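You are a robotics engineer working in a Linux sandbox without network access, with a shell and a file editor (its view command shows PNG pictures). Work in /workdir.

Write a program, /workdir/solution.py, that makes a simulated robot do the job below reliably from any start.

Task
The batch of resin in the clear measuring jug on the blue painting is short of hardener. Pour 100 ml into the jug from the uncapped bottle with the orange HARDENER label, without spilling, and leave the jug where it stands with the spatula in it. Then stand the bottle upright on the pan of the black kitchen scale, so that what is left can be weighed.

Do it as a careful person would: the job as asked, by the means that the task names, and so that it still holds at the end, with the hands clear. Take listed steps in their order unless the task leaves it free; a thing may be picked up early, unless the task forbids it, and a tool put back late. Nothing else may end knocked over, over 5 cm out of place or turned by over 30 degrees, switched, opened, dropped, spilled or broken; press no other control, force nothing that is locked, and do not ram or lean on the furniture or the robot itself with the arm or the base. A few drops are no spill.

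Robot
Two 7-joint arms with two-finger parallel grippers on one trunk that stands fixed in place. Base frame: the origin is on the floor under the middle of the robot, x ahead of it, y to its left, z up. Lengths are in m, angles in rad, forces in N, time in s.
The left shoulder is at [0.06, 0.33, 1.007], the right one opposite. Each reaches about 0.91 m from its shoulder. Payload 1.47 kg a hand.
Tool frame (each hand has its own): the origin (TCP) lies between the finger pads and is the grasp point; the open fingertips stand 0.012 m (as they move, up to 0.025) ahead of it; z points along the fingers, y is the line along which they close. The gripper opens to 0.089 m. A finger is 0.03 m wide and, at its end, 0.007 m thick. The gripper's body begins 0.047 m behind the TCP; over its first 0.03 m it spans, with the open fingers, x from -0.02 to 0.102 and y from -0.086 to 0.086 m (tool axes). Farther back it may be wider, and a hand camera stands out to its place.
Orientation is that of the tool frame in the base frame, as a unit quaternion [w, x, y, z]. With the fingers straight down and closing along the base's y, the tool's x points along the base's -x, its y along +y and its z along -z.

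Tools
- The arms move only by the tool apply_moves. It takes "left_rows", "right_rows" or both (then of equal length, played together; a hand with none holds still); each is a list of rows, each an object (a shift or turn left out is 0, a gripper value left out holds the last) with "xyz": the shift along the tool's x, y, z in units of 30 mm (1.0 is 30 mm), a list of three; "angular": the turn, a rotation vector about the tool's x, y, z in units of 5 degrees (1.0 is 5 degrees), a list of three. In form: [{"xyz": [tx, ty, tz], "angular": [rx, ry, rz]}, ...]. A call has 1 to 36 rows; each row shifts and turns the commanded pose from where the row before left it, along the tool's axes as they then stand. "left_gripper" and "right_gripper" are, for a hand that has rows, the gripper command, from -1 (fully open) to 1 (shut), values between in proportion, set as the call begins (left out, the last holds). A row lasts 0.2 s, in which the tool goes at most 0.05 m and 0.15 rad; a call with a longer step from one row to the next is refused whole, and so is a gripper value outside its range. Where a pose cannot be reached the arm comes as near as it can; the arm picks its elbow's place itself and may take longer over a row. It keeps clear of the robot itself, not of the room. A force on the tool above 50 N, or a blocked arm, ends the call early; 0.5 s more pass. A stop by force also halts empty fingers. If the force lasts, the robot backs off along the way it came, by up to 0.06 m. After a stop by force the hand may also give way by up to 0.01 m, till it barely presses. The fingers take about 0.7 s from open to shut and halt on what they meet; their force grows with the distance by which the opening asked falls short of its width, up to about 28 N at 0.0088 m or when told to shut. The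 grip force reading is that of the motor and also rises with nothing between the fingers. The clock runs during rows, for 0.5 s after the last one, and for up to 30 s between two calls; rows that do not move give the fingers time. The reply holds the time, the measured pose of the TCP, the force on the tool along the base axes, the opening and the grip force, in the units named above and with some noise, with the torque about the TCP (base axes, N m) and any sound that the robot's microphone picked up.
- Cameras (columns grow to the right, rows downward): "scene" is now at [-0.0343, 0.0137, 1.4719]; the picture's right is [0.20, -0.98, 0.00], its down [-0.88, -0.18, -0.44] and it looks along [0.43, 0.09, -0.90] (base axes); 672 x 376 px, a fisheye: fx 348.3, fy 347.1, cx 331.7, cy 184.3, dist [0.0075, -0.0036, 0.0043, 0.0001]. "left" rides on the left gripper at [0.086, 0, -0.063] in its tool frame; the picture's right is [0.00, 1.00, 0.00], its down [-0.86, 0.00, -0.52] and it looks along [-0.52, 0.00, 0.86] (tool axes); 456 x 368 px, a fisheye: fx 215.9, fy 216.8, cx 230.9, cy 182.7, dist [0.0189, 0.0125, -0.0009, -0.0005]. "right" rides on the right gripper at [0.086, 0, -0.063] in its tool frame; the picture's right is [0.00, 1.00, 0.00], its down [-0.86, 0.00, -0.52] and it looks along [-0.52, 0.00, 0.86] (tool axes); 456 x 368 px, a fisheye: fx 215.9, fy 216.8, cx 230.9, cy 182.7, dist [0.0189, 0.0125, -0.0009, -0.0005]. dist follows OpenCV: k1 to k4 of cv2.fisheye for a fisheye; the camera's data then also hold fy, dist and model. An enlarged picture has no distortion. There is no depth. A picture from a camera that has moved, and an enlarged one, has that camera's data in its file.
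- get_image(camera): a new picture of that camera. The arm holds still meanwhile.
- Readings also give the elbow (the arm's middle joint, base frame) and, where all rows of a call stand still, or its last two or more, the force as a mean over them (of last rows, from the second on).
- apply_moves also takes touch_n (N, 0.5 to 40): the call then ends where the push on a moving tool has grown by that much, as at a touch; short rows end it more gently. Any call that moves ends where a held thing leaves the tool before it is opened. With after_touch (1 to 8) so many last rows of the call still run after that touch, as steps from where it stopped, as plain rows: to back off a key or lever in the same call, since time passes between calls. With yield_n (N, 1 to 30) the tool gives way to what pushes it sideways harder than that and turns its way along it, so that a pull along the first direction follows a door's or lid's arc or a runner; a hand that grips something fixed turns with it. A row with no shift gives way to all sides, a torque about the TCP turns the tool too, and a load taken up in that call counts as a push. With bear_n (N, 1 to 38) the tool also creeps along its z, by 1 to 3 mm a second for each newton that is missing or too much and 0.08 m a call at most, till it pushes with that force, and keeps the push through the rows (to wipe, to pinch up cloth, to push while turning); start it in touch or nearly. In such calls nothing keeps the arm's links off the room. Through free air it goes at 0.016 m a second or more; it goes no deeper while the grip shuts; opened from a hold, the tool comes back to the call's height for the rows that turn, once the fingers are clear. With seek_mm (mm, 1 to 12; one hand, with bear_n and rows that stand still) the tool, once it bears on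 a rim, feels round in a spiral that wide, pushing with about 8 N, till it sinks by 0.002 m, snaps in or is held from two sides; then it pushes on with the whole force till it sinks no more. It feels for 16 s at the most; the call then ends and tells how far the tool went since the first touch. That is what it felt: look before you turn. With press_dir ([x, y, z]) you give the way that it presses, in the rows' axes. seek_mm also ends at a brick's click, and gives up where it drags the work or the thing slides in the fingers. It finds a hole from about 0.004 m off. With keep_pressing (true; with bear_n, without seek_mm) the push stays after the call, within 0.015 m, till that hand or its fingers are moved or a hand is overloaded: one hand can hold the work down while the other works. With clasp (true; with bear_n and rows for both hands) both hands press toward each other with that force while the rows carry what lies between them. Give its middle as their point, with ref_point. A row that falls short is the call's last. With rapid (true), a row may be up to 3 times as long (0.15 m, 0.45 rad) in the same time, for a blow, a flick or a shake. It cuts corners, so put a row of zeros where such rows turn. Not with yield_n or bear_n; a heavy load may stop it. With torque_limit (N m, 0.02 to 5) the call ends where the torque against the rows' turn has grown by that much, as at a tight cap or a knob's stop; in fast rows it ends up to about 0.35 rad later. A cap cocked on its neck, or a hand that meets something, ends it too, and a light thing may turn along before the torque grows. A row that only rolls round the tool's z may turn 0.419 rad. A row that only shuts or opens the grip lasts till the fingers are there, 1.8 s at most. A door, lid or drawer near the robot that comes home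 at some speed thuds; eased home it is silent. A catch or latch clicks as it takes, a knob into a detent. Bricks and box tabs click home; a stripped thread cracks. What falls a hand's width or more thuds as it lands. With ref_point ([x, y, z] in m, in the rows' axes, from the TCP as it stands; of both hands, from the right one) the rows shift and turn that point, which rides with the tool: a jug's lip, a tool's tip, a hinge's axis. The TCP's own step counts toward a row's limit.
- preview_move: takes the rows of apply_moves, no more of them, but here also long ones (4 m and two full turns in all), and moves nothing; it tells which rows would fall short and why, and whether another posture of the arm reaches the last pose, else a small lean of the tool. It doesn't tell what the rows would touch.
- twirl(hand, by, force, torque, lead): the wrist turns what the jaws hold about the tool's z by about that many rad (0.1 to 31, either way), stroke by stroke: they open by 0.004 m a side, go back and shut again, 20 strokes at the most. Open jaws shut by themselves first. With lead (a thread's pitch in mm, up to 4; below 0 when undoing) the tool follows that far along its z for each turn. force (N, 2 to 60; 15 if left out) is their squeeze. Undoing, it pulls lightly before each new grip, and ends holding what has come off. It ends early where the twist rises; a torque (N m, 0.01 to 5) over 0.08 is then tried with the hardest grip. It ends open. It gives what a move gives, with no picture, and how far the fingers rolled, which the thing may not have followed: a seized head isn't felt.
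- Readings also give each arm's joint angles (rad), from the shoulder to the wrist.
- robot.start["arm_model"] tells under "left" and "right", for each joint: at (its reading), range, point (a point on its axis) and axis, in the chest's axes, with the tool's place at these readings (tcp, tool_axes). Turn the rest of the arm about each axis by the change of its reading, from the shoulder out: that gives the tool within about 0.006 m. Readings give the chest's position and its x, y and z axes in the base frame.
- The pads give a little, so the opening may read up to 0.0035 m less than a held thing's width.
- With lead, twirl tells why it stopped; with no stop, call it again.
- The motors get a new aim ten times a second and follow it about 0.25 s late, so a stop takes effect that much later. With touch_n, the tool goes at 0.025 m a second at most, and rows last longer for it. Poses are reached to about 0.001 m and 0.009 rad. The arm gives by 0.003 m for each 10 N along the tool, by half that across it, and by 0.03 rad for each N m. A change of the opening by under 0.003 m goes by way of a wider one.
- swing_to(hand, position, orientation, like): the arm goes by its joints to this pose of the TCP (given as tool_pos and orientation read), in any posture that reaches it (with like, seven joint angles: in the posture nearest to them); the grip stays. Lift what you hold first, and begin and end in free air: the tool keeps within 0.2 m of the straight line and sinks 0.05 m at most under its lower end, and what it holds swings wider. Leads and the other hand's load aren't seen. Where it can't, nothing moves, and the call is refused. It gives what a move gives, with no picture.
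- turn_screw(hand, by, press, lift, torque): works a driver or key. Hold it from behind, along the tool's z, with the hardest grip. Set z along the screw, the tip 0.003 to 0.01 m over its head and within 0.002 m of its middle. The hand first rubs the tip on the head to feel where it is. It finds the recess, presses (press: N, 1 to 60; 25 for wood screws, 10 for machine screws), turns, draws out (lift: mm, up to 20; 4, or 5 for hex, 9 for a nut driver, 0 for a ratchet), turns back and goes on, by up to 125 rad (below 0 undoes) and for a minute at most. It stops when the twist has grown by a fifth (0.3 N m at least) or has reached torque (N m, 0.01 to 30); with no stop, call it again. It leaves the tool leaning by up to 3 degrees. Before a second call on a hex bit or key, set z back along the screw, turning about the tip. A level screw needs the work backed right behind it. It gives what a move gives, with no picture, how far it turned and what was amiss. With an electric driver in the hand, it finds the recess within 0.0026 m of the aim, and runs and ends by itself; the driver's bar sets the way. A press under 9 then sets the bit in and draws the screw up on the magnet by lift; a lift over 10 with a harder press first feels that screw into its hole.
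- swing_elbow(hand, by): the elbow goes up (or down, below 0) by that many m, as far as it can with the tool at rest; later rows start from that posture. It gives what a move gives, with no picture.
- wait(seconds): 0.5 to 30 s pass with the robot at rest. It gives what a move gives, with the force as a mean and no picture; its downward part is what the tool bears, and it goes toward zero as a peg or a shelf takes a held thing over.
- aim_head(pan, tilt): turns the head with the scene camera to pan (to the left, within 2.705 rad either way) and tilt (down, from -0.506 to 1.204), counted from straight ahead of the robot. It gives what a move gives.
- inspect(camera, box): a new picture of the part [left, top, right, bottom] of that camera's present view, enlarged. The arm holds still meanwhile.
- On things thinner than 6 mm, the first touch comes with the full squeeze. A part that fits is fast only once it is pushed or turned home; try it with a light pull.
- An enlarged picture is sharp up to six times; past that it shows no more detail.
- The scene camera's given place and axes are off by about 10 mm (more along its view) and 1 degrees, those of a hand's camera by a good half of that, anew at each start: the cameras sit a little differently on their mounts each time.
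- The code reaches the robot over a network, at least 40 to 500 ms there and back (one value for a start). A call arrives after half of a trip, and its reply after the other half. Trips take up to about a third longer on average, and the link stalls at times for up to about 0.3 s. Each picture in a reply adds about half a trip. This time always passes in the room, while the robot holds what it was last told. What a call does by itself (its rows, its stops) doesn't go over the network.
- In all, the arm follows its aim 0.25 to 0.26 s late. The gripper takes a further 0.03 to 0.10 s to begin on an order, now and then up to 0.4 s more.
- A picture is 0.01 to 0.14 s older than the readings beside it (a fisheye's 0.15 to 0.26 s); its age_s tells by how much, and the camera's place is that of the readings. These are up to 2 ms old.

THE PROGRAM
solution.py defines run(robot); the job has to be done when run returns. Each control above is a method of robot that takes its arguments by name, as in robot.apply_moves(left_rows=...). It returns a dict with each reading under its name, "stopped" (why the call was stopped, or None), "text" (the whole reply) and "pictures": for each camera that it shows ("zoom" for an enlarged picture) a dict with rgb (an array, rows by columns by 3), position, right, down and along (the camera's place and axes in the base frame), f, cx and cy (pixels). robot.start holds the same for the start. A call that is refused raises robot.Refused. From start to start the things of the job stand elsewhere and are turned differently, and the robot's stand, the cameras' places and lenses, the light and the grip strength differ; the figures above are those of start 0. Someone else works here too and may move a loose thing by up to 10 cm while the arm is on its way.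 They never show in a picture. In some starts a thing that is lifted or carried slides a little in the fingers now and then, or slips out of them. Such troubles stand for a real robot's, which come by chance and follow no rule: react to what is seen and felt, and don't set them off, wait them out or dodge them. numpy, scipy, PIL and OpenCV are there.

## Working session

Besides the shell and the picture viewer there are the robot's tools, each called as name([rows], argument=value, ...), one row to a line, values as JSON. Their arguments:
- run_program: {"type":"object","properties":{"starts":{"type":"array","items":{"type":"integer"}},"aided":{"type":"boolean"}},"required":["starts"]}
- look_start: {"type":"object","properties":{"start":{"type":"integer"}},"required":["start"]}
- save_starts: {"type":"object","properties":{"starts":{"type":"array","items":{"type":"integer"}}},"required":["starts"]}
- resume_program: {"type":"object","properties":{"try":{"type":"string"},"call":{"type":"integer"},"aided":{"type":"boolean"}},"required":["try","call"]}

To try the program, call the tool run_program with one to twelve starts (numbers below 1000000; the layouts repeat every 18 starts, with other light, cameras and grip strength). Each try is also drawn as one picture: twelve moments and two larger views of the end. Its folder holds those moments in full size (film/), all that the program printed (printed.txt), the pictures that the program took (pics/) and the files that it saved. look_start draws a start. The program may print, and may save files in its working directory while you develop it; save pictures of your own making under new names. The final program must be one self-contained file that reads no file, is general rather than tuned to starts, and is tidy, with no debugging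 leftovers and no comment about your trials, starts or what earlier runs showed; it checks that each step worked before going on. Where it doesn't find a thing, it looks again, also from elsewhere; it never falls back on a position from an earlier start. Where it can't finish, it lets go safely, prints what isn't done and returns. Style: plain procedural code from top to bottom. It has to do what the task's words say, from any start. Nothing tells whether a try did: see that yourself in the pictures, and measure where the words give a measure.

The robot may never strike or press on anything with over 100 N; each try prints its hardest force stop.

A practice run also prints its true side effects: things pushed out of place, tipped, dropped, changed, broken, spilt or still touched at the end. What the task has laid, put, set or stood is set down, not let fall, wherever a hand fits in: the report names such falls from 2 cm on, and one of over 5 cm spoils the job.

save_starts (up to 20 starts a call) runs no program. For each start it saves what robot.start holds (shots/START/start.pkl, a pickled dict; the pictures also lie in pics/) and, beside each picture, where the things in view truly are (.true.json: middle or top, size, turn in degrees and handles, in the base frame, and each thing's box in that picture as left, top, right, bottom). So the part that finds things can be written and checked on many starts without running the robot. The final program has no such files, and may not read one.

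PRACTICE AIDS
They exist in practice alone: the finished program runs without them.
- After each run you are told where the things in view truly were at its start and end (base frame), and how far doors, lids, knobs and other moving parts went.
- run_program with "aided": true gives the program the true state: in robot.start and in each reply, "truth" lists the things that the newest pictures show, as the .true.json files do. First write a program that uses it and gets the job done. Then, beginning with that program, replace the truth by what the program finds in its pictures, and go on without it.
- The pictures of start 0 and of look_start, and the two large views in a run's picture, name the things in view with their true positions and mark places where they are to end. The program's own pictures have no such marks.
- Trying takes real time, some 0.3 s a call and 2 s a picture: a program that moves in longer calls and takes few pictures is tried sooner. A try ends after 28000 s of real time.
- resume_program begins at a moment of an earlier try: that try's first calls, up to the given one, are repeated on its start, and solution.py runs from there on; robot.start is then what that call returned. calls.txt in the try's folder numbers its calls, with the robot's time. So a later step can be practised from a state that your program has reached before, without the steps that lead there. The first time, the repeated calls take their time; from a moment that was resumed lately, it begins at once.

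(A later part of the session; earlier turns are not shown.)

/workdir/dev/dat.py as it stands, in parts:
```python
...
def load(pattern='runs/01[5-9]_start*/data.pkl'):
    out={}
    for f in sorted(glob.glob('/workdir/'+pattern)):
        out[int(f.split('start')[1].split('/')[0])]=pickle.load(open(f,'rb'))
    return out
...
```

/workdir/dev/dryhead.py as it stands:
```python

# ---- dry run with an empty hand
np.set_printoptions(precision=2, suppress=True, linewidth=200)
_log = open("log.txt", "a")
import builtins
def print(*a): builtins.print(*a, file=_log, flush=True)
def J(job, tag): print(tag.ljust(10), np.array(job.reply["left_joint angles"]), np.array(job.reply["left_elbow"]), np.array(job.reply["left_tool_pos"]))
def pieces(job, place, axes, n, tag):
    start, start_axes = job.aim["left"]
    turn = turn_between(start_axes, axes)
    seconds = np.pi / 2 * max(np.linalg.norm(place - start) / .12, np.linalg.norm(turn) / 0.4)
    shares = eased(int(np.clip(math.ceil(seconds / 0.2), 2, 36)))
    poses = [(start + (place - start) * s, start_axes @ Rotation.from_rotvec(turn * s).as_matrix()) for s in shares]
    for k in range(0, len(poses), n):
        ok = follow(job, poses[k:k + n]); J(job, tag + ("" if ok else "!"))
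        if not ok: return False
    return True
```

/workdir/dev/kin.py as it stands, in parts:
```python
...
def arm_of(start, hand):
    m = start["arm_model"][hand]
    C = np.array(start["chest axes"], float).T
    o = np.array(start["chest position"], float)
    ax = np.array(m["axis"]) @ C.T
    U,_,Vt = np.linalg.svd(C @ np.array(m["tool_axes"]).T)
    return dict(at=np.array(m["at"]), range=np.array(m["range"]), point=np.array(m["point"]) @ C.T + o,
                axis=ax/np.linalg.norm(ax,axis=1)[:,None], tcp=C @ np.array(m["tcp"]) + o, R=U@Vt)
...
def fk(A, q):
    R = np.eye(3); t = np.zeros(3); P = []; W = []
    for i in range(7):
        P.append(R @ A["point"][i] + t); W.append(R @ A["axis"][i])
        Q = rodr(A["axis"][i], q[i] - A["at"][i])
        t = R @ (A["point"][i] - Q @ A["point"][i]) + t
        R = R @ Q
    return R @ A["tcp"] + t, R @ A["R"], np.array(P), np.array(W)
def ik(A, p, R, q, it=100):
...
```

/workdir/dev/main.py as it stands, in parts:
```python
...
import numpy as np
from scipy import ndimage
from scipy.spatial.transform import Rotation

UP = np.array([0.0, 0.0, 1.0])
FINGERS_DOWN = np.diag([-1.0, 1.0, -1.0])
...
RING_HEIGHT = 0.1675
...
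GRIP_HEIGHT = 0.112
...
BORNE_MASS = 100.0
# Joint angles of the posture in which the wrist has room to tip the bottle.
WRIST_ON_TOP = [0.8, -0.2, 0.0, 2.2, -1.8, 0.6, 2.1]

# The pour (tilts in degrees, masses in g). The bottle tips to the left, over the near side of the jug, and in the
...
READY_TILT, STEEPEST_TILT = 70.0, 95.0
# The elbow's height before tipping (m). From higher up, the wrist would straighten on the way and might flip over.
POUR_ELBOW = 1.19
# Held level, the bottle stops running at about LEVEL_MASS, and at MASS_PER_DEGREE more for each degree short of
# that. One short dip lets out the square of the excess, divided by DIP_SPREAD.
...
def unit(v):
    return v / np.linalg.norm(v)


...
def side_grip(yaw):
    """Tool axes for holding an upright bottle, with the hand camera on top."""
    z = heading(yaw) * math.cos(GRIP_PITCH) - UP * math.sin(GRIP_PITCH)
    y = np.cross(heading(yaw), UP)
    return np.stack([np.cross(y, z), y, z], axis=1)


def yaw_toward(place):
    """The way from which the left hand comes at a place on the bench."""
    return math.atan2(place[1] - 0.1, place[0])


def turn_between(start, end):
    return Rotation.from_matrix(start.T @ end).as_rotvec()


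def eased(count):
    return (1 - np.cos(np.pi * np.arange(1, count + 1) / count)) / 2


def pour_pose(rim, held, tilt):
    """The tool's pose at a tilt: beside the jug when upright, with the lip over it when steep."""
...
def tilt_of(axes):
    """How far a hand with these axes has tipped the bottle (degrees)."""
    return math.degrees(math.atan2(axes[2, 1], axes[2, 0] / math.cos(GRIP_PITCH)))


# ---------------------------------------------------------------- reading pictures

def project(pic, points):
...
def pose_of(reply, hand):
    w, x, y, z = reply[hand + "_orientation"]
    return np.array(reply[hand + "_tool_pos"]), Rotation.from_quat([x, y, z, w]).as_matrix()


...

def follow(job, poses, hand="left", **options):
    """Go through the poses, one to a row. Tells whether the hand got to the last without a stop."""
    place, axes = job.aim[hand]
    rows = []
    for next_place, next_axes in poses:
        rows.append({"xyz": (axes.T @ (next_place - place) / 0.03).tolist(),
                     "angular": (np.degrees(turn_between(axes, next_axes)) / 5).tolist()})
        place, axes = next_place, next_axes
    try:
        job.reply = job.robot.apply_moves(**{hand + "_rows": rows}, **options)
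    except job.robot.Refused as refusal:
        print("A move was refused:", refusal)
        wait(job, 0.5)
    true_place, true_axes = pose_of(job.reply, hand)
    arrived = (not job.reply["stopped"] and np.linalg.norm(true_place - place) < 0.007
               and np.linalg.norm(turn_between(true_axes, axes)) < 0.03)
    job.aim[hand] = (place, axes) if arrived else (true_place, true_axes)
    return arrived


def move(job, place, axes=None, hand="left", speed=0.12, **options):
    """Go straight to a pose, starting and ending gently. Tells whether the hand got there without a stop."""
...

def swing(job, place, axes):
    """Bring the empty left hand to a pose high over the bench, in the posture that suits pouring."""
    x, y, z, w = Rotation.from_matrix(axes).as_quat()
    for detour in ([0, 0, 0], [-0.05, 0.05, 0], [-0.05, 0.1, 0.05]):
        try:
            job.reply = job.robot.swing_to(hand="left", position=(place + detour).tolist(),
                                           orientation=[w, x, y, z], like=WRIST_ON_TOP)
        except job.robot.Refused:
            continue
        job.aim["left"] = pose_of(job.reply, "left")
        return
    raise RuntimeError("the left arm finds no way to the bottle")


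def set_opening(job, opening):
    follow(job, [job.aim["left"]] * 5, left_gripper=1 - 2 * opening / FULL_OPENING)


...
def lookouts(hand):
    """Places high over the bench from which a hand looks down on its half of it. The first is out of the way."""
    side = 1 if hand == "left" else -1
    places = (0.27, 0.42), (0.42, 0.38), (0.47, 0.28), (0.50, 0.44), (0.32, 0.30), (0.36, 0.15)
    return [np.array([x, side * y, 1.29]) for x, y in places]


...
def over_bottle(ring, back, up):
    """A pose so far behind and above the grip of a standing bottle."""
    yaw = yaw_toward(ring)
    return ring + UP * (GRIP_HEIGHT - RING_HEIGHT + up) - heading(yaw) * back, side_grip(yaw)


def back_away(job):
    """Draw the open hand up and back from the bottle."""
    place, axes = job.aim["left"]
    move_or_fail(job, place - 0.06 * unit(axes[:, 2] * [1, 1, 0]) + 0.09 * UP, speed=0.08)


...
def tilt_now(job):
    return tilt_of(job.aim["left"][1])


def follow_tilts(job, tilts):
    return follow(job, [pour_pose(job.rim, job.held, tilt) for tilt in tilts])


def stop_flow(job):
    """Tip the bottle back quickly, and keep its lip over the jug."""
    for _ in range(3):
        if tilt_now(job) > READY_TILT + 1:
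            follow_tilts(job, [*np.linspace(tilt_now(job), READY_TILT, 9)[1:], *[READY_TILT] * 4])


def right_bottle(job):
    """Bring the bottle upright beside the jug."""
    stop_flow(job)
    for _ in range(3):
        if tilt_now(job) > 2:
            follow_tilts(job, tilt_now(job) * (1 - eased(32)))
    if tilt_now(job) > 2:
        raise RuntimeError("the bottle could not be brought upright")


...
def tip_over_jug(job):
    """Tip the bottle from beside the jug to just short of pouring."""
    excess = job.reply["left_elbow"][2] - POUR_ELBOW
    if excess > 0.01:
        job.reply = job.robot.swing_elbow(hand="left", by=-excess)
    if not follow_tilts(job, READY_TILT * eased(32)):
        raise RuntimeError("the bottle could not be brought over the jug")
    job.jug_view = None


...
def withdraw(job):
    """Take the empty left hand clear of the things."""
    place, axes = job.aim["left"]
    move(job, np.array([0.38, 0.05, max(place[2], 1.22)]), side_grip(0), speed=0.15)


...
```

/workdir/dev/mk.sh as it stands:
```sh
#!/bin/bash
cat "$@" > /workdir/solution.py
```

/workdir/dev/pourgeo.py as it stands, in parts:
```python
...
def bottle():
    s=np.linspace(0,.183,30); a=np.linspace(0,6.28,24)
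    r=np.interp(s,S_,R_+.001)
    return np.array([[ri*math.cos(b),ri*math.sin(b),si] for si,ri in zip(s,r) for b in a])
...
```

```bash
cd /workdir; cat > dev/k7.py <<'EOF'
from kin import *
exec(open('/workdir/dev/main.py').read())
np.set_printoptions(precision=2, suppress=True, linewidth=220)
s = pickle.load(open('/workdir/shots/1/start.pkl', 'rb')); A = arm_of(s, 'left')
held = side_grip(0).T @ (UP * (RING_HEIGHT - GRIP_HEIGHT))
SH=np.array([.06,.33,1.007])
def swivel(q):
    P=fk(A,q)[2]; u=unit(P[4]-SH); e=P[3]-SH; e-=u*(e@u); up=unit(UP-u*u[2]); left=np.cross(up,u)
    return math.degrees(math.atan2(e@left,e@up))
def at_swivel(p,R,sw,q):
    for _ in range(60):
        q,ok=ik(A,p,R,q)
        d=sw-swivel(q)
        if abs(d)<1 or not ok: break
        p1,R1,P,W=fk(A,q); n=np.linalg.svd(np.r_[np.cross(W,p1-P).T,W.T])[2][-1]
        g=(swivel(q+n*.01)-swivel(q))/.01
        q=q+n*np.clip(d/g,-.2,.2)
    return q,ok
if __name__=='__main__':
  for name,(p,R) in {'b12':over_bottle(np.array([.596,.105,1.027]),0,0),'b2':over_bottle(np.array([.577,-.136,1.027]),0,0),'b17':over_bottle(np.array([.461,.109,1.027]),0,0),
      'pan2':over_bottle(np.array([.538,-.32,1.045]),0,0),'pan1':over_bottle(np.array([.488,-.37,1.045]),0,0),'pan17':over_bottle(np.array([.438,-.27,1.045]),0,0)}.items():
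    print(name)
    for sw in (-30,-15,0,15,30,45,60):
        q,ok=at_swivel(p,R,sw,np.array([1.2,.1,-.4,1.9,-1.5,.5,1.5])); P=fk(A,q)[2]
        print('  ',sw,ok,q,P[3],P[4])
  for q in ([1.34,.81,-.58,1.41,-.26,0,.73],[1.25,.16,-.55,1.88,-1.11,.28,1.34],[1.54,-.22,-.57,1.88,-1.02,.71,1.12],[1.16,-.84,-.46,2.35,-1.15,.82,.99],[1.63,-1.06,-.6,2.32,-1.43,1.21,1.1],[1.31,-1.69,-1.12,2.6,-1.49,.52,1.5]): print(q,round(swivel(np.array(q))))
EOF
cd dev && python3 k7.py
```

```text
b12
   -30 True [ 1.77  0.48 -1.48  2.13 -2.01  0.    2.57] [0.08 0.18 1.26] [0.41 0.14 1.15]
   -15 True [ 1.71  0.26 -1.35  2.19 -1.89  0.2   2.31] [0.1  0.24 1.29] [0.41 0.16 1.14]
   0 True [ 0.61  0.06 -0.16  2.22 -1.9   0.4   2.17] [0.12 0.3  1.3 ] [0.4  0.17 1.13]
   15 True [-0.87  0.24  1.39  2.25 -1.94  0.61  2.06] [0.15 0.36 1.29] [0.4  0.17 1.13]
   30 True [-0.95  0.5   1.56  2.27 -2.    0.84  1.95] [0.18 0.41 1.26] [0.4  0.17 1.12]
   45 True [-0.95  0.75  1.63  2.3  -2.08  1.04  1.85] [0.22 0.46 1.22] [0.39 0.18 1.11]
   60 True [-0.93  1.    1.69  2.32 -2.17  1.24  1.73] [0.25 0.49 1.17] [0.39 0.18 1.11]
b2
   -30 True [ 1.51  0.62 -1.    1.76 -1.56 -0.08  2.1 ] [0.12 0.14 1.23] [ 0.42 -0.    1.13]
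   -15 True [ 1.22  0.46 -0.6   1.77 -1.69  0.11  2.06] [0.15 0.18 1.25] [0.42 0.   1.13]
   0 True [ 0.74  0.4  -0.01  1.79 -1.79  0.31  1.98] [0.18 0.22 1.26] [0.42 0.   1.12]
   15 True [ 0.26  0.45  0.58  1.82 -1.88  0.49  1.9 ] [0.21 0.26 1.25] [0.42 0.01 1.12]
   30 True [-0.06  0.61  1.    1.84 -1.98  0.68  1.81] [0.25 0.3  1.23] [0.42 0.01 1.11]
   45 True [-0.21  0.81  1.27  1.87 -2.08  0.88  1.7 ] [0.29 0.33 1.2 ] [0.41 0.01 1.1 ]
   60 True [-0.28  1.02  1.43  1.89 -2.19  1.04  1.6 ] [0.32 0.35 1.16] [0.41 0.01 1.1 ]
b17
   -30 True [-0.42 -0.6   0.93  2.62 -1.57  0.1   2.19] [-0.05  0.23  1.27] [0.27 0.17 1.13]
   -15 True [-0.03 -0.41  0.62  2.62 -1.65  0.34  2.17] [-0.02  0.3   1.29] [0.27 0.17 1.13]
   0 True [ 0.66 -0.33  0.    2.63 -1.71  0.58  2.13] [0.02 0.36 1.3 ] [0.27 0.17 1.13]
   15 True [ 1.35 -0.42 -0.62  2.65 -1.78  0.82  2.07] [0.07 0.41 1.29] [0.26 0.17 1.13]
   30 True [ 1.72 -0.61 -0.93  2.66 -1.85  1.06  2.02] [0.12 0.46 1.27] [0.26 0.17 1.12]
   45 True [ 1.93 -0.83 -1.07  2.68 -1.92  1.29  1.95] [0.17 0.5  1.22] [0.26 0.18 1.12]
   60 True [ 2.07 -1.07 -1.14  2.7  -2.02  1.51  1.86] [0.22 0.52 1.17] [0.26 0.18 1.11]
pan2
   -30 True [ 1.49  0.89 -0.7   1.42  0.48  0.01  0.14] [0.11 0.08 1.16] [ 0.35 -0.16  1.05]
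   -15 True [ 1.17  0.75 -0.38  1.37 -0.88  0.08  1.21] [0.17 0.12 1.19] [ 0.4  -0.12  1.09]
   0 True [ 0.91  0.73  0.    1.31 -1.29  0.23  1.41] [0.2  0.14 1.19] [ 0.41 -0.13  1.1 ]
   15 True [ 0.68  0.76  0.38  1.3  -1.54  0.38  1.46] [0.23 0.17 1.18] [ 0.41 -0.13  1.11]
   30 True [ 0.49  0.85  0.72  1.3  -1.74  0.54  1.44] [0.26 0.18 1.17] [ 0.41 -0.13  1.1 ]
   45 True [ 0.35  0.97  1.01  1.32 -1.91  0.69  1.39] [0.29 0.2  1.15] [ 0.41 -0.13  1.1 ]
   60 True [ 0.26  1.12  1.25  1.34 -2.07  0.84  1.32] [0.31 0.21 1.12] [ 0.41 -0.12  1.1 ]
pan1
   -30 True [ 1.53  0.93 -0.68  1.34  0.52  0.04  0.09] [0.1  0.07 1.15] [ 0.31 -0.19  1.05]
   -15 True [ 1.24  0.8  -0.36  1.31 -0.73  0.07  1.06] [0.16 0.1  1.18] [ 0.37 -0.16  1.08]
   0 True [ 1.    0.78 -0.    1.24 -1.2   0.21  1.31] [0.19 0.12 1.18] [ 0.38 -0.16  1.1 ]
   15 True [ 0.78  0.82  0.36  1.22 -1.48  0.36  1.37] [0.22 0.14 1.17] [ 0.38 -0.16  1.1 ]
   30 True [ 0.61  0.89  0.69  1.22 -1.69  0.51  1.37] [0.25 0.16 1.16] [ 0.38 -0.16  1.1 ]
   45 True [ 0.48  1.    0.97  1.24 -1.87  0.65  1.33] [0.27 0.17 1.14] [ 0.38 -0.16  1.1 ]
   60 True [ 0.39  1.14  1.23  1.26 -2.05  0.8   1.27] [0.29 0.18 1.11] [ 0.38 -0.16  1.09]
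pan17
   -30 True [ 1.76  0.61 -0.99  1.78 -1.2  -0.13  1.71] [0.07 0.13 1.23] [ 0.33 -0.08  1.12]
   -15 True [ 1.46  0.47 -0.59  1.73 -1.57  0.06  1.9 ] [0.11 0.16 1.25] [ 0.33 -0.09  1.13]
   0 True [ 1.02  0.41 -0.03  1.74 -1.71  0.24  1.87] [0.15 0.19 1.25] [ 0.33 -0.08  1.13]
   15 True [ 0.54  0.46  0.56  1.76 -1.82  0.43  1.8 ] [0.19 0.22 1.25] [ 0.33 -0.08  1.13]
   30 True [ 0.23  0.61  0.99  1.78 -1.93  0.63  1.72] [0.24 0.24 1.23] [ 0.33 -0.08  1.12]
   45 True [ 0.08  0.81  1.26  1.8  -2.04  0.82  1.62] [0.28 0.26 1.2 ] [ 0.33 -0.08  1.12]
   60 True [ 0.01  1.01  1.43  1.83 -2.15  0.98  1.53] [0.31 0.27 1.16] [ 0.32 -0.07  1.11]
[1.34, 0.81, -0.58, 1.41, -0.26, 0, 0.73] -24
[1.25, 0.16, -0.55, 1.88, -1.11, 0.28, 1.34] -5
[1.54, -0.22, -0.57, 1.88, -1.02, 0.71, 1.12] 9
[1.16, -0.84, -0.46, 2.35, -1.15, 0.82, 0.99] 37
[1.63, -1.06, -0.6, 2.32, -1.43, 1.21, 1.1] 64
[1.31, -1.69, -1.12, 2.6, -1.49, 0.52, 1.5] 101
```

```bash
cd /workdir && cat > dev/r5.py <<'EOF'
def run(robot):
    global WRIST_ON_TOP
    job = SimpleNamespace(robot=robot, reply=robot.start, mount={}, shift={}, holding=False, poured=0.0,
                          aim={hand: pose_of(robot.start, hand) for hand in ("left", "right")})
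    T = {t["name"]: t for t in robot.start["truth"]}
    ring = np.array(T["hardener bottle"]["centre"]) + [0, 0, .076]
    pan = np.array(T["kitchen scale pan"]["top"]); job.rim = pan + [.005, .6935, .201]
    job.held = side_grip(0).T @ (UP * (RING_HEIGHT - GRIP_HEIGHT))
    def K(tag): print(tag.ljust(7), np.round(job.reply["left_joint angles"], 1), np.array(job.reply["left_elbow"]), job.reply["time_s"])
    for hand in ("left", "right"): move(job, lookouts(hand)[0], FINGERS_DOWN, hand, speed=.2)
    for variant in "AB":
        print(variant)
        swing(job, *over_bottle(ring, 0.09, 0.27)); K("swing")
        for rep in range(2):
            for b, u in ((.09, .17), (.06, .09), (.035, .05)): move(job, *over_bottle(ring, b, u))
            K("near")
            if variant == "B":
                job.reply = robot.swing_elbow(hand="left", by=0.1); K("top")
            move(job, *over_bottle(ring, 0, 0), speed=.04); K("grasp")
            if rep < 1: move(job, *over_bottle(ring, 0, .03)); move(job, *over_bottle(ring, 0, 0)); K("again"); back_away(job); K("back")
        for u in (.03, .07, .13): move(job, *over_bottle(ring, 0, u), speed=.06)
        K("lift")
        move(job, *pour_pose(job.rim, job.held, 0)); K("beside")
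        move(job, *over_bottle(ring, 0.09, 0.27))
EOF
sh dev/mk.sh dev/main.py dev/dryhead.py dev/r5.py
```

```text
(no output)
```

run_program(starts=[12,2], aided=true)

```text
start 12: the program ran to its end; ended at 84 s after 38 calls; force stops 0; side effects: none; picture: runs/026_start12/film.png
truly, at the start (base frame, m): hardener bottle middle [0.596, 0.105, 0.951], turned -121.0 degrees; measuring jug middle [0.541, 0.441, 1.009], turned -90.0 degrees; kitchen scale pan top [0.538, -0.27, 0.878], turned -90.0 degrees; mixing cup middle [0.45, -0.1, 0.906], turned -90.0 degrees
truly, at the end (base frame, m): hardener bottle middle [0.596, 0.105, 0.951], turned -121.0 degrees; measuring jug middle [0.541, 0.441, 1.009], turned -90.0 degrees; kitchen scale pan top [0.538, -0.27, 0.878], turned -90.0 degrees; lid middle [0.52, -0.45, 1.038], turned -115.0 degrees; stand cup middle [0.449, 0.227, 0.89], turned -70.0 degrees; silicone spatula middle [0.576, 0.412, 1.048], turned -106.0 degrees; notched spreader middle [0.471, 0.054, 0.861], turned -98.0 degrees; mixing cup middle [0.67, 0.0, 0.906], turned -90.0 degrees; mixing cup middle [0.705, 0.123, 0.906], turned -90.0 degrees; mixing cup middle [0.45, -0.1, 0.906], turned -90.0 degrees; resin bottle middle [0.52, -0.45, 0.951], turned -115.0 degrees; lid middle [0.42, -0.4, 0.868], turned -90.0 degrees
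truly, parts that move: fourth drawer slides from 0 (shut) to 360 (open) mm: 0 at the start, 0 to 0 on the way, 0 at the end; alcohol spray bottle trigger turns from 0 (shut) to 20 (open) degrees: -0 at the start, -0 to -0 on the way, -0 at the end

start 2: the program ran to its end; ended at 91 s after 38 calls; force stops 0; side effects: none; picture: runs/026_start2/film.png
truly, at the start (base frame, m): hardener bottle middle [0.577, -0.136, 0.951], turned 97.0 degrees; measuring jug middle [0.541, 0.391, 1.009], turned -90.0 degrees; kitchen scale pan top [0.538, -0.32, 0.878], turned -90.0 degrees; mixing cup middle [0.45, -0.15, 0.906], turned -90.0 degrees; stand cup middle [0.449, 0.177, 0.89], turned -70.0 degrees
truly, at the end (base frame, m): hardener bottle middle [0.577, -0.136, 0.951], turned 97.0 degrees; measuring jug middle [0.541, 0.391, 1.009], turned -90.0 degrees; kitchen scale pan top [0.538, -0.32, 0.878], turned -90.0 degrees; mixing cup middle [0.45, -0.15, 0.906], turned -90.0 degrees; lid middle [0.52, -0.5, 1.038], turned -115.0 degrees; mixing cup middle [0.67, -0.05, 0.906], turned -90.0 degrees; notched spreader middle [0.471, 0.004, 0.861], turned -98.0 degrees; kitchen scale middle [0.52, -0.32, 0.869], turned -90.0 degrees; mixing cup middle [0.705, 0.073, 0.906], turned -90.0 degrees; resin bottle middle [0.52, -0.5, 0.951], turned -115.0 degrees; microfibre cloth middle [0.714, -0.178, 0.863], its own corners [[0.653, -0.113, 0.863], [0.651, -0.233, 0.866], [0.771, -0.242, 0.863], [0.773, -0.121, 0.863]], 100% lying open; kitchen scale tare button middle [0.434, -0.375, 0.879], slid to -0.0 (shut 0.0, open 0.002); lid middle [0.42, -0.45, 0.868], turned -90.0 degrees; stand cup middle [0.449, 0.177, 0.89], turned -70.0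 degrees
truly, parts that move: kitchen scale tare button slides from 0 (shut) to 2 (open) mm: -0 at the start, -0 to -0 on the way, -0 at the end; fourth drawer slides from 0 (shut) to 360 (open) mm: 0 at the start, 0 to 0 on the way, 0 at the end; alcohol spray bottle trigger turns from 0 (shut) to 20 (open) degrees: -0 at the start, -0 to -0 on the way, -0 at the end
```

```bash
cd /workdir; for d in runs/026_*; do echo == $d; cut -c1-400 $d/log.txt; done
```

```text
== runs/026_start12
A
swing   [ 1.6 -0.6 -0.6  2.1 -1.3  1.2  1.3] [0.1  0.46 1.27] 11.3
near    [ 1.7 -0.3 -1.1  2.3 -1.8  0.7  1.9] [0.12 0.4  1.29] 16.7
grasp   [ 1.7  0.2 -1.3  2.2 -1.9  0.2  2.3] [0.1  0.24 1.29] 19.8
again   [ 1.7  0.2 -1.3  2.2 -1.9  0.2  2.3] [0.1  0.24 1.29] 21.9
back    [ 2.7  0.4 -2.3  2.4 -1.1  0.1  1.6] [-0.    0.25  1.29] 24.8
near    [ 2.2  0.6 -1.9  2.5 -0.7 -0.1  1.3] [0.01 0.17 1.26] 30.0
grasp   [ 1.8  0.7 -1.6  2.4 -0.6 -0.3  1.3] [0.06 0.13 1.22] 33.0
lift    [ 2.3  0.4 -2.   2.3 -0.6  0.1  1.1] [0.03 0.23 1.28] 38.6
beside  [ 3.   0.8 -2.8  2.5  0.4  0.4 -0.2] [-0.11  0.3   1.24] 42.1
B
swing   [ 1.6 -0.6 -0.6  2.1 -1.4  1.2  1.3] [0.1  0.47 1.27] 48.5
near    [ 1.7 -0.3 -1.1  2.3 -1.8  0.7  1.9] [0.11 0.4  1.29] 53.9
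top     [ 1.6 -0.3 -1.   2.3 -1.7  0.6  1.9] [0.1  0.38 1.29] 54.9
grasp   [ 1.6  0.1 -1.2  2.2 -1.9  0.3  2.2] [0.11 0.27 1.3 ] 58.0
again   [ 1.5  0.1 -1.1  2.2 -1.9  0.3  2.2] [0.11 0.27 1.29] 60.2
back    [ 1.6 -0.5 -0.9  2.4 -1.6  0.8  1.7] [0.1  0.43 1.28] 63.1
near    [ 1.6 -0.3 -1.   2.3 -1.7  0.7  1.9] [0.11 0.38 1.3 ] 68.3
top     [ 1.4 -0.2 -0.9  2.3 -1.7  0.6  1.9] [0.1  0.37 1.3 ] 69.4
grasp   [ 1.4  0.1 -1.   2.2 -1.9  0.3  2.2] [0.11 0.28 1.3 ] 72.5
lift    [ 1.5 -0.2 -0.9  2.2 -1.5  0.6  1.6] [0.09 0.37 1.3 ] 78.1
beside  [ 1.3 -1.  -0.6  2.4 -1.2  0.9  0.9] [0.02 0.55 1.2 ] 81.6
== runs/026_start2
A
swing   [ 1.5 -0.1 -0.6  1.8 -0.9  0.6  1. ] [0.09 0.33 1.3 ] 11.4
near    [ 1.4  0.3 -0.8  1.9 -1.5  0.2  1.8] [0.11 0.22 1.28] 16.9
grasp   [ 1.3  0.5 -0.7  1.8 -1.7  0.1  2.1] [0.13 0.17 1.24] 20.1
again   [ 1.4  0.5 -0.8  1.8 -1.7  0.   2.1] [0.14 0.16 1.24] 22.3
back    [ 1.5  0.1 -0.7  2.  -1.4  0.3  1.6] [0.1  0.25 1.29] 25.3
near    [ 1.4  0.3 -0.8  1.9 -1.5  0.1  1.8] [0.11 0.21 1.28] 30.6
grasp   [ 1.3  0.5 -0.8  1.8 -1.7  0.   2.1] [0.14 0.16 1.24] 33.8
lift    [ 1.2  0.3 -0.5  1.8 -1.   0.2  1.3] [0.13 0.23 1.28] 39.5
beside  [ 1.1 -0.8 -0.5  2.3 -1.1  0.8  1. ] [0.   0.5  1.24] 44.9
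B
swing   [ 1.6 -0.1 -0.6  1.8 -0.9  0.6  1. ] [0.09 0.33 1.3 ] 50.3
near    [ 1.4  0.3 -0.8  1.9 -1.5  0.2  1.8] [0.11 0.22 1.27] 55.9
top     [ 1.4  0.3 -0.8  1.9 -1.5  0.2  1.8] [0.11 0.22 1.27] 56.9
grasp   [ 1.3  0.5 -0.8  1.8 -1.7  0.   2.1] [0.14 0.17 1.25] 60.1
again   [ 1.4  0.5 -0.8  1.8 -1.6  0.   2.1] [0.13 0.16 1.24] 62.6
back    [ 1.5  0.1 -0.7  2.  -1.4  0.3  1.6] [0.1  0.26 1.29] 65.5
near    [ 1.4  0.3 -0.8  1.9 -1.5  0.1  1.8] [0.11 0.22 1.28] 70.9
top     [ 0.9  0.2 -0.2  1.9 -1.6  0.3  1.8] [0.14 0.24 1.28] 72.5
grasp   [ 0.9  0.4 -0.2  1.8 -1.8  0.3  2. ] [0.17 0.21 1.26] 75.6
lift    [ 0.8  0.2 -0.1  1.8 -1.2  0.3  1.3] [0.15 0.25 1.28] 81.4
beside  [ 0.8 -0.7 -0.3  2.4 -0.9  0.6  0.8] [-0.04  0.45  1.26] 86.7
```

```bash
cd /workdir; cat > dev/k8.py <<'EOF'
from k7 import *
from scipy.optimize import least_squares
import time
def tool_pose(start, angles):
    arm = start["arm_model"]["left"]
    place, axes = np.array(arm["tcp"]), np.array(arm["tool_axes"]).T
    for joint in reversed(range(7)):
        turn = Rotation.from_rotvec(np.multiply(arm["axis"][joint], angles[joint] - arm["at"][joint])).as_matrix()
        place, axes = arm["point"][joint] + turn @ (place - arm["point"][joint]), turn @ axes
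    return place + start["chest position"], axes
def posture(place, axes, like, w):
    def errors(q):
        p,a=tool_pose(s,q)
        return np.concatenate([(p-place)*100, turn_between(axes,a)*30, (q-like)*w])
    return least_squares(errors, like).x
TOP=np.array([0.7,-0.2,0,2.0,-1.0,0.7,1.2]); LOW=np.array([1.5,-1.06,-0.55,2.35,-1.35,1.2,1.1])
def dev(a,b):
    ps=[fk(A,a+(b-a)*t) for t in np.linspace(0,1,21)]; p0,p1=ps[0][0],ps[-1][0]
    d=np.array([p[0]-(p0+(p1-p0)*t) for p,t in zip(ps,np.linspace(0,1,21))])
    tilt=max(math.degrees(math.acos(min(1,(p[1]@side_grip(0).T@UP)[2]))) for p in ps)
    return 'lo %s hi %s tilt %.0f'%(np.round(d.min(0)*100),np.round(d.max(0)*100),tilt)
for b,j in (([.596,.105],[.543,.423]),([.577,-.136],[.543,.373]),([.461,.109],[.443,.423]),([.543,-.224],[.493,.323]),([.458,-.049],[.443,.423]),([.553,.055],[.493,.373])):
    ring=np.array(b+[1.027]); rim=np.array(j+[1.079]); t=time.time()
    q0=posture(*over_bottle(ring,.09,.27),TOP,np.array([.1,0,1,0,0,0,0])+.02); t=time.time()-t
    q1=posture(*over_bottle(ring,0,.13),TOP,np.array([.1,0,1,0,0,0,0])+.02)
    q2=posture(*pour_pose(rim,held,0),TOP,np.array([.1,0,1,0,0,0,0])+.02)
    q3=posture(*pour_pose(rim,held,0),LOW,1)
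    q4=posture(*over_bottle(rim-[.005,.6935,.034],0,.11),TOP,np.array([.1,0,1,0,0,0,0])+.02)
    print(b,round(t,2),'swing',q0,round(swivel(q0)),'low',q3,round(swivel(q3)),fk(A,q3)[2][3],'pan',q4)
    print('    lift->low',dev(q1,q3),'| in place',dev(q2,q3),'| low->pan',dev(q3,q4))
EOF
cd dev && python3 k8.py
```

```text
[0.596, 0.105] 0.02 swing [ 0.64 -0.45 -0.    2.13 -0.89  0.74  1.1 ] 0 low [ 1.49 -1.14 -0.61  2.37 -1.4   1.14  0.99] 70 [0.07 0.58 1.17] pan [ 0.9   0.47  0.    1.47 -0.99  0.31  1.11]
    lift->low lo [-3. -1.  0.] hi [ 0.  1. 10.] tilt 12 | in place lo [-5. -2.  0.] hi [0. 0. 2.] tilt 3 | low->pan lo [-2. -1.  0.] hi [ 0.  4. 15.] tilt 14
[0.577, -0.136] 0.01 swing [ 0.87 -0.1   0.    1.83 -0.82  0.58  0.98] 0 low [ 1.56 -1.01 -0.61  2.32 -1.4   1.13  1.1 ] 59 [0.09 0.55 1.2 ] pan [ 0.94  0.62  0.    1.26 -0.83  0.34  0.94]
    lift->low lo [-3. -1.  0.] hi [ 0.  2. 11.] tilt 12 | in place lo [-3. -1.  0.] hi [0. 0. 2.] tilt 2 | low->pan lo [-2. -2.  0.] hi [ 0.  3. 15.] tilt 13
[0.461, 0.109] 0.01 swing [ 1.05 -0.76  0.01  2.29 -0.97  1.17  1.27] -1 low [ 1.43 -1.3  -0.32  2.52 -1.22  1.33  1.02] 74 [0.04 0.6  1.13] pan [ 1.    0.27  0.    1.72 -1.15  0.29  1.29]
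    lift->low lo [-2. -1.  0.] hi [0. 0. 5.] tilt 7 | in place lo [-2. -1. -1.] hi [0. 0. 0.] tilt 3 | low->pan lo [-0. -1.  0.] hi [ 0.  2. 12.] tilt 11
[0.543, -0.224] 0.01 swing [ 0.96  0.02  0.    1.7  -0.76  0.55  0.91] 0 low [ 1.58 -0.93 -0.47  2.34 -1.33  1.19  1.22] 45 [0.09 0.54 1.22] pan [ 1.03  0.68  0.    1.18 -0.75  0.34  0.85]
    lift->low lo [-3. -2.  0.] hi [ 0.  1. 10.] tilt 10 | in place lo [-2. -0.  0.] hi [0. 1. 1.] tilt 1 | low->pan lo [-2. -3.  0.] hi [ 0.  1. 12.] tilt 10
[0.458, -0.049] 0.01 swing [ 1.06 -0.53  0.01  2.18 -0.91  0.84  1.16] 0 low [ 1.43 -1.3  -0.32  2.52 -1.22  1.33  1.02] 74 [0.04 0.6  1.13] pan [ 1.    0.27  0.    1.72 -1.15  0.29  1.29]
    lift->low lo [-1. -1.  0.] hi [0. 1. 8.] tilt 10 | in place lo [-2. -1. -1.] hi [0. 0. 0.] tilt 3 | low->pan lo [-0. -1.  0.] hi [ 0.  2. 12.] tilt 11
[0.553, 0.055] 0.01 swing [ 0.79 -0.5   0.    2.15 -0.9   0.8   1.13] 0 low [ 1.51 -1.08 -0.46  2.41 -1.33  1.21  1.12] 57 [0.07 0.57 1.19] pan [ 0.99  0.51  0.    1.42 -0.93  0.3   1.05]
    lift->low lo [-2. -1.  0.] hi [0. 0. 7.] tilt 9 | in place lo [-2. -0.  0.] hi [0. 0. 1.] tilt 2 | low->pan lo [-1. -2.  0.] hi [ 0.  2. 13.] tilt 11
```

```bash
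cd /workdir && cp dev/main.py dev/main_v7.py && python3 - <<'EOF'
p='dev/main.py'
s=open(p).read()
def rep(a,b):
    global s
    assert s.count(a)==1,(a,s.count(a))
    s=s.replace(a,b)
rep("from scipy import ndimage\n","from scipy import ndimage, optimize\n")
rep("""# Joint angles of the posture in which the wrist has room to tip the bottle.
WRIST_ON_TOP = [0.8, -0.2, 0.0, 2.2, -1.8, 0.6, 2.1]
""","""
# Postures of the left arm: rough joint angles, and which joint keeps its angle. The elbow is on top for reaching,
# and out to the side for pouring. That keeps the wrist bent; a straight wrist may flip over and run into its stops.
ELBOW_ON_TOP = [0.8, -0.3, 0.0, 2.0, -0.9, 0.7, 1.1], 2
ELBOW_OUT = [1.6, -1.1, -0.55, 2.35, -1.4, 1.2, 1.1], 1
""")
rep("""# The elbow's height before tipping (m). From higher up, the wrist would straighten on the way and might flip over.
POUR_ELBOW = 1.19
""","")
rep('''# ---------------------------------------------------------------- reading pictures
''','''def left_tool_pose(start, angles):
    """The left tool's pose at these joint angles."""
    arm, chest = start["arm_model"]["left"], np.array(start["chest axes"]).T
    place, axes = np.array(arm["tcp"]), np.array(arm["tool_axes"]).T
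    for joint in reversed(range(len(angles))):
        turn = Rotation.from_rotvec(np.multiply(arm["axis"][joint], angles[joint] - arm["at"][joint])).as_matrix()
        place, axes = arm["point"][joint] + turn @ (place - arm["point"][joint]), turn @ axes
    return start["chest position"] + chest @ place, chest @ axes


def joint_angles(start, place, axes, posture):
    """The left arm's joint angles for a pose, in a posture."""
    rough, kept = posture

    def errors(angles):
        at, turned = left_tool_pose(start, angles)
        return [*(at - place) * 100, *turn_between(axes, turned) * 30, angles[kept] - rough[kept]]

    return optimize.least_squares(errors, rough).x


# ---------------------------------------------------------------- reading pictures
''')
rep('''def follow(job, poses, hand="left", **options):''','''def arrived(job, hand, place, axes):
    """Whether the hand's last move got to its pose without a stop. If not, it goes on from where it really is."""
    true_place, true_axes = pose_of(job.reply, hand)
    there = (not job.reply["stopped"] and np.linalg.norm(true_place - place) < 0.007
             and np.linalg.norm(turn_between(true_axes, axes)) < 0.03)
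    job.aim[hand] = (place, axes) if there else (true_place, true_axes)
    return there


def follow(job, poses, hand="left", **options):''')
rep('''    true_place, true_axes = pose_of(job.reply, hand)
    arrived = (not job.reply["stopped"] and np.linalg.norm(true_place - place) < 0.007
               and np.linalg.norm(turn_between(true_axes, axes)) < 0.03)
    job.aim[hand] = (place, axes) if arrived else (true_place, true_axes)
    return arrived
''','''    return arrived(job, hand, place, axes)
''')
a=s.index("def swing(job"); b=s.index("def set_opening")
s=s[:a]+'''def swing(job, place, axes, posture):
    """Take the left arm by its joints to a pose in free air. Tells whether it got there."""
    x, y, z, w = Rotation.from_matrix(axes).as_quat()
    like = joint_angles(job.robot.start, place, axes, posture)
    try:
        job.reply = job.robot.swing_to(hand="left", position=place.tolist(), orientation=[w, x, y, z],
                                       like=like.tolist())
    except job.robot.Refused as refusal:
        print("A swing was refused:", refusal)
        return False
    return arrived(job, "left", place, axes)


'''+s[b:]
rep('''def back_away(job):''','''def swing_over_bottle(job, ring):
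    """Bring the empty left hand from its lookout to high over the bottle."""
    place, axes = over_bottle(ring, 0.09, 0.27)
    detours = [0, 0, 0], [-0.05, 0.05, 0], [-0.05, 0.1, 0.05], [0, 0.2, 0.05]
    if not any(swing(job, place + detour, axes, ELBOW_ON_TOP) for detour in detours):
        raise RuntimeError("the left arm finds no way to the bottle")


def back_away(job):''')
assert s.count("swing(job, *over_bottle(ring, 0.09, 0.27))")==2
s=s.replace("swing(job, *over_bottle(ring, 0.09, 0.27))","swing_over_bottle(job, ring)")
rep('''    excess = job.reply["left_elbow"][2] - POUR_ELBOW
    if excess > 0.01:
        job.reply = job.robot.swing_elbow(hand="left", by=-excess)
''','''    swing(job, *job.aim["left"], ELBOW_OUT)
''')
rep('''    """Bring the bottle upright beside the jug."""
    stop_flow(job)
    for _ in range(3):
        if tilt_now(job) > 2:
            follow_tilts(job, tilt_now(job) * (1 - eased(32)))
    if tilt_now(job) > 2:
        raise RuntimeError("the bottle could not be brought upright")
''','''    """Bring the bottle upright beside the jug, if it is tipped."""
    if tilt_now(job) < 2:
        return
    stop_flow(job)
    if not any(follow_tilts(job, tilt_now(job) * (1 - eased(32))) for _ in range(3)):
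        raise RuntimeError("the bottle could not be brought upright")
    swing(job, *job.aim["left"], ELBOW_ON_TOP)
''')
open(p,'w').write(s)
EOF
awk 'length>120' dev/main.py
cat > dev/r6.py <<'EOF'
def run(robot):
    job = SimpleNamespace(robot=robot, reply=robot.start, mount={}, shift={}, holding=False, poured=0.0,
                          aim={hand: pose_of(robot.start, hand) for hand in ("left", "right")})
    T = {t["name"]: t for t in robot.start["truth"]}
    rng = np.random.default_rng(int(robot.start["pictures"]["scene"]["rgb"].sum()))
    ring = np.array(T["hardener bottle"]["centre"]) + [0, 0, .076]
    pan = np.array(T["kitchen scale pan"]["top"]); job.rim = pan + [.005, .6935, .201] + rng.normal(0, .002, 3)
    job.held = side_grip(0).T @ (UP * (RING_HEIGHT - GRIP_HEIGHT) + rng.normal(0, .002, 3) * [1, 0, 1])
    out = []
    def K(tag, ok=True):
        q = job.reply["left_joint angles"]; out.append("%s%s %.1f,%.1f,%.1f/%.2f" % (tag, "" if ok else "!", q[0], q[1], q[2], q[5]))
    def E():
        p, R = pose_of(job.reply, "left"); out.append("e%.1fmm %.2fdeg" % (np.linalg.norm(p - job.aim["left"][0]) * 1000, tilt_of(R) - tilt_now(job)))
    def grasp(n):
        for rep in range(n):
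            for b, u in ((.09, .17), (.06, .09), (.035, .05)): ok = move(job, *over_bottle(ring, b, u))
            ok = move(job, *over_bottle(ring, 0, 0), speed=.04)
            if rep in (0, n - 1): K("grasp", ok)
            if rep < n - 1: move(job, *over_bottle(ring, 0, .03)); move(job, *over_bottle(ring, 0, 0)); back_away(job)
        for u in (.03, .07, .13): ok = move(job, *over_bottle(ring, 0, u), speed=.06)
    def pour(tilts):
        K("beside", move(job, *pour_pose(job.rim, job.held, 0)))
        tip_over_jug(job); K("ready"); E()
        for n, tilt in enumerate(tilts):
            ok = follow_tilts(job, [*np.linspace(READY_TILT, tilt - 5, 7)[1:], *np.linspace(tilt - 5, tilt, 7)[1:], *[tilt] * 7])
            if n == len(tilts) - 1: K("peak", ok); E()
            stop_flow(job)
        t = job.reply["time_s"]; right_bottle(job); K("up %.1fs" % (job.reply["time_s"] - t))
    for hand in ("left", "right"): move(job, lookouts(hand)[0], FINGERS_DOWN, hand, speed=.2)
    move(job, lookouts("left")[1], speed=.2); move(job, lookouts("left")[0], speed=.2)
    swing_over_bottle(job, ring); K("swing")
    grasp(4); pour((87,))
    for h in (.13, .035, 0): move(job, *over_bottle(ring, 0, h))
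    K("home"); back_away(job); grasp(1); pour((87, 88, 88, 87, 86, 86, 90))
    axes = side_grip(yaw_toward(pan))
    for h in (.11, .035, .0): ok = move(job, pan + UP * (RING_HEIGHT + h) - axes @ job.held, axes)
    K("pan", ok); out.append(str(np.array(job.reply["left_elbow"])))
    back_away(job); withdraw(job); K("end")
    print(" | ".join(out))
EOF
sh dev/mk.sh dev/main.py dev/dryhead.py dev/r6.py
```

```text
(no output)
```

run_program(starts=[14,12,17,2], aided=true)

```text
start 14: the program ran to its end; ended at 249 s after 75 calls; force stops 0; side effects: none; picture: runs/027_start14/film.png
truly, at the start (base frame, m): hardener bottle middle [0.543, -0.224, 0.951], turned 31.0 degrees; measuring jug middle [0.491, 0.341, 1.009], turned -90.0 degrees; kitchen scale pan top [0.488, -0.37, 0.878], turned -90.0 degrees; mixing cup middle [0.4, -0.2, 0.906], turned -90.0 degrees; stand cup middle [0.399, 0.127, 0.89], turned -70.0 degrees; silicone spatula middle [0.526, 0.312, 1.048], turned -106.0 degrees; lid middle [0.47, -0.55, 1.038], turned -115.0 degrees; notched spreader middle [0.421, -0.046, 0.861], turned -98.0 degrees
truly, at the end (base frame, m): hardener bottle middle [0.543, -0.224, 0.951], turned 31.0 degrees; measuring jug middle [0.491, 0.341, 1.009], turned -90.0 degrees; kitchen scale pan top [0.488, -0.37, 0.878], turned -90.0 degrees; stand cup middle [0.399, 0.127, 0.89], turned -70.0 degrees; lid middle [0.47, -0.55, 1.038], turned -115.0 degrees; silicone spatula middle [0.526, 0.312, 1.048], turned -106.0 degrees; notched spreader middle [0.421, -0.046, 0.861], turned -98.0 degrees; mixing cup middle [0.4, -0.2, 0.906], turned -90.0 degrees; stand cup middle [0.615, 0.145, 0.89], turned -10.0 degrees; mixing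 cup middle [0.655, 0.023, 0.906], turned -90.0 degrees; mixing cup middle [0.62, -0.1, 0.906], turned -90.0 degrees; resin bottle middle [0.47, -0.55, 0.951], turned -115.0 degrees; kitchen scale tare button middle [0.384, -0.425, 0.879], slid to -0.0 (shut 0.0, open 0.002); lid middle [0.37, -0.5, 0.868], turned -90.0 degrees
truly, parts that move: kitchen scale tare button slides from 0 (shut) to 2 (open) mm: -0 at the start, -0 to -0 on the way, -0 at the end; fourth drawer slides from 0 (shut) to 360 (open) mm: 0 at the start, 0 to 0 on the way, 0 at the end; dial turns from 0 (shut) to 355 (open) degrees: 0 at the start, 0 to 0 on the way, 0 at the end; alcohol spray bottle trigger turns from 0 (shut) to 20 (open) degrees: -0 at the start, -0 to -0 on the way, -0 at the end; fifth drawer slides from 0 (shut) to 360 (open) mm: 0 at the start, 0 to 0 on the way, 0 at the end

start 12: the program ran to its end; ended at 216 s after 75 calls; force stops 0; side effects: none; picture: runs/027_start12/film.png
truly, at the start (base frame, m): hardener bottle middle [0.596, 0.105, 0.951], turned -121.0 degrees; measuring jug middle [0.541, 0.441, 1.009], turned -90.0 degrees; kitchen scale pan top [0.538, -0.27, 0.878], turned -90.0 degrees; mixing cup middle [0.45, -0.1, 0.906], turned -90.0 degrees
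truly, at the end (base frame, m): hardener bottle middle [0.596, 0.105, 0.951], turned -121.0 degrees; measuring jug middle [0.541, 0.441, 1.009], turned -90.0 degrees; kitchen scale pan top [0.538, -0.27, 0.878], turned -90.0 degrees; lid middle [0.52, -0.45, 1.038], turned -115.0 degrees; mixing cup middle [0.45, -0.1, 0.906], turned -90.0 degrees; notched spreader middle [0.471, 0.054, 0.861], turned -98.0 degrees; stand cup middle [0.449, 0.227, 0.89], turned -70.0 degrees; resin bottle middle [0.52, -0.45, 0.951], turned -115.0 degrees; mixing cup middle [0.67, 0.0, 0.906], turned -90.0 degrees; lid middle [0.42, -0.4, 0.868], turned -90.0 degrees; silicone spatula middle [0.576, 0.412, 1.048], turned -106.0 degrees
truly, parts that move: fourth drawer slides from 0 (shut) to 360 (open) mm: 0 at the start, 0 to 0 on the way, 0 at the end; alcohol spray bottle trigger turns from 0 (shut) to 20 (open) degrees: -0 at the start, -0 to -0 on the way, -0 at the end; dial turns from 0 (shut) to 355 (open) degrees: 0 at the start, 0 to 0 on the way, 0 at the end; fifth drawer slides from 0 (shut) to 360 (open) mm: 0 at the start, 0 to 0 on the way, 0 at the end

start 17: the program ran to its end; ended at 201 s after 75 calls; force stops 0; side effects: none; picture: runs/027_start17/film.png
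truly, at the start (base frame, m): hardener bottle middle [0.461, 0.109, 0.951], turned 90.0 degrees; measuring jug middle [0.441, 0.441, 1.009], turned -89.0 degrees; kitchen scale pan top [0.438, -0.27, 0.878], turned -90.0 degrees; lid middle [0.42, -0.45, 1.038], turned -115.0 degrees; silicone spatula middle [0.476, 0.412, 1.048], turned -106.0 degrees; resin bottle middle [0.42, -0.45, 0.951], turned -115.0 degrees; stand cup middle [0.349, 0.227, 0.89], turned -70.0 degrees; kitchen scale tare button middle [0.334, -0.325, 0.879], slid to -0.0 (shut 0.0, open 0.002); lid middle [0.32, -0.4, 0.868], turned -90.0 degrees; kitchen scale middle [0.42, -0.27, 0.869], turned -90.0 degrees
truly, at the end (base frame, m): hardener bottle middle [0.461, 0.109, 0.951], turned 90.0 degrees; measuring jug middle [0.441, 0.441, 1.009], turned -89.0 degrees; kitchen scale pan top [0.438, -0.27, 0.878], turned -90.0 degrees; lid middle [0.42, -0.45, 1.038], turned -115.0 degrees; mixing cup middle [0.35, -0.1, 0.906], turned -90.0 degrees; notched spreader middle [0.371, 0.054, 0.861], turned -98.0 degrees; stand cup middle [0.349, 0.227, 0.89], turned -70.0 degrees; mixing cup middle [0.57, 0.0, 0.906], turned -90.0 degrees; resin bottle middle [0.42, -0.45, 0.951], turned -115.0 degrees; mixing cup middle [0.605, 0.123, 0.906], turned -90.0 degrees; silicone spatula middle [0.476, 0.412, 1.048], turned -106.0 degrees; lid middle [0.32, -0.4, 0.868], turned -90.0 degrees; stand cup middle [0.565, 0.245, 0.89], turned -10.0 degrees; kitchen scale tare button middle [0.334, -0.325, 0.879], slid to -0.0 (shut 0.0, open 0.002)
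truly, parts that move: kitchen scale tare button slides from 0 (shut) to 2 (open) mm: -0 at the start, -0 to -0 on the way, -0 at the end; fourth drawer slides from 0 (shut) to 360 (open) mm: 0 at the start, 0 to 0 on the way, 0 at the end; alcohol spray bottle trigger turns from 0 (shut) to 20 (open) degrees: -0 at the start, -0 to -0 on the way, -0 at the end; dial turns from 0 (shut) to 355 (open) degrees: 0 at the start, 0 to 0 on the way, 0 at the end; fifth drawer slides from 0 (shut) to 360 (open) mm: 0 at the start, 0 to 0 on the way, 0 at the end

start 2: the program ran to its end; ended at 225 s after 75 calls; force stops 0; side effects: none; picture: runs/027_start2/film.png
truly, at the start (base frame, m): hardener bottle middle [0.577, -0.136, 0.951], turned 97.0 degrees; measuring jug middle [0.541, 0.391, 1.009], turned -90.0 degrees; kitchen scale pan top [0.538, -0.32, 0.878], turned -90.0 degrees; mixing cup middle [0.45, -0.15, 0.906], turned -90.0 degrees; stand cup middle [0.449, 0.177, 0.89], turned -70.0 degrees
truly, at the end (base frame, m): hardener bottle middle [0.577, -0.136, 0.951], turned 97.0 degrees; measuring jug middle [0.541, 0.391, 1.009], turned -90.0 degrees; kitchen scale pan top [0.538, -0.32, 0.878], turned -90.0 degrees; stand cup middle [0.449, 0.177, 0.89], turned -70.0 degrees; lid middle [0.52, -0.5, 1.038], turned -115.0 degrees; notched spreader middle [0.471, 0.004, 0.861], turned -98.0 degrees; mixing cup middle [0.45, -0.15, 0.906], turned -90.0 degrees; silicone spatula middle [0.576, 0.362, 1.048], turned -106.0 degrees; resin bottle middle [0.52, -0.5, 0.951], turned -115.0 degrees; mixing cup middle [0.67, -0.05, 0.906], turned -90.0 degrees; kitchen scale tare button middle [0.434, -0.375, 0.879], slid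 to -0.0 (shut 0.0, open 0.002); lid middle [0.42, -0.45, 0.868], turned -90.0 degrees
truly, parts that move: kitchen scale tare button slides from 0 (shut) to 2 (open) mm: -0 at the start, -0 to -0 on the way, -0 at the end; fourth drawer slides from 0 (shut) to 360 (open) mm: 0 at the start, 0 to 0 on the way, 0 at the end; alcohol spray bottle trigger turns from 0 (shut) to 20 (open) degrees: -0 at the start, -0 to -0 on the way, -0 at the end; dial turns from 0 (shut) to 355 (open) degrees: 0 at the start, 0 to 0 on the way, 0 at the end; fifth drawer slides from 0 (shut) to 360 (open) mm: 0 at the start, 0 to 0 on the way, 0 at the end
```

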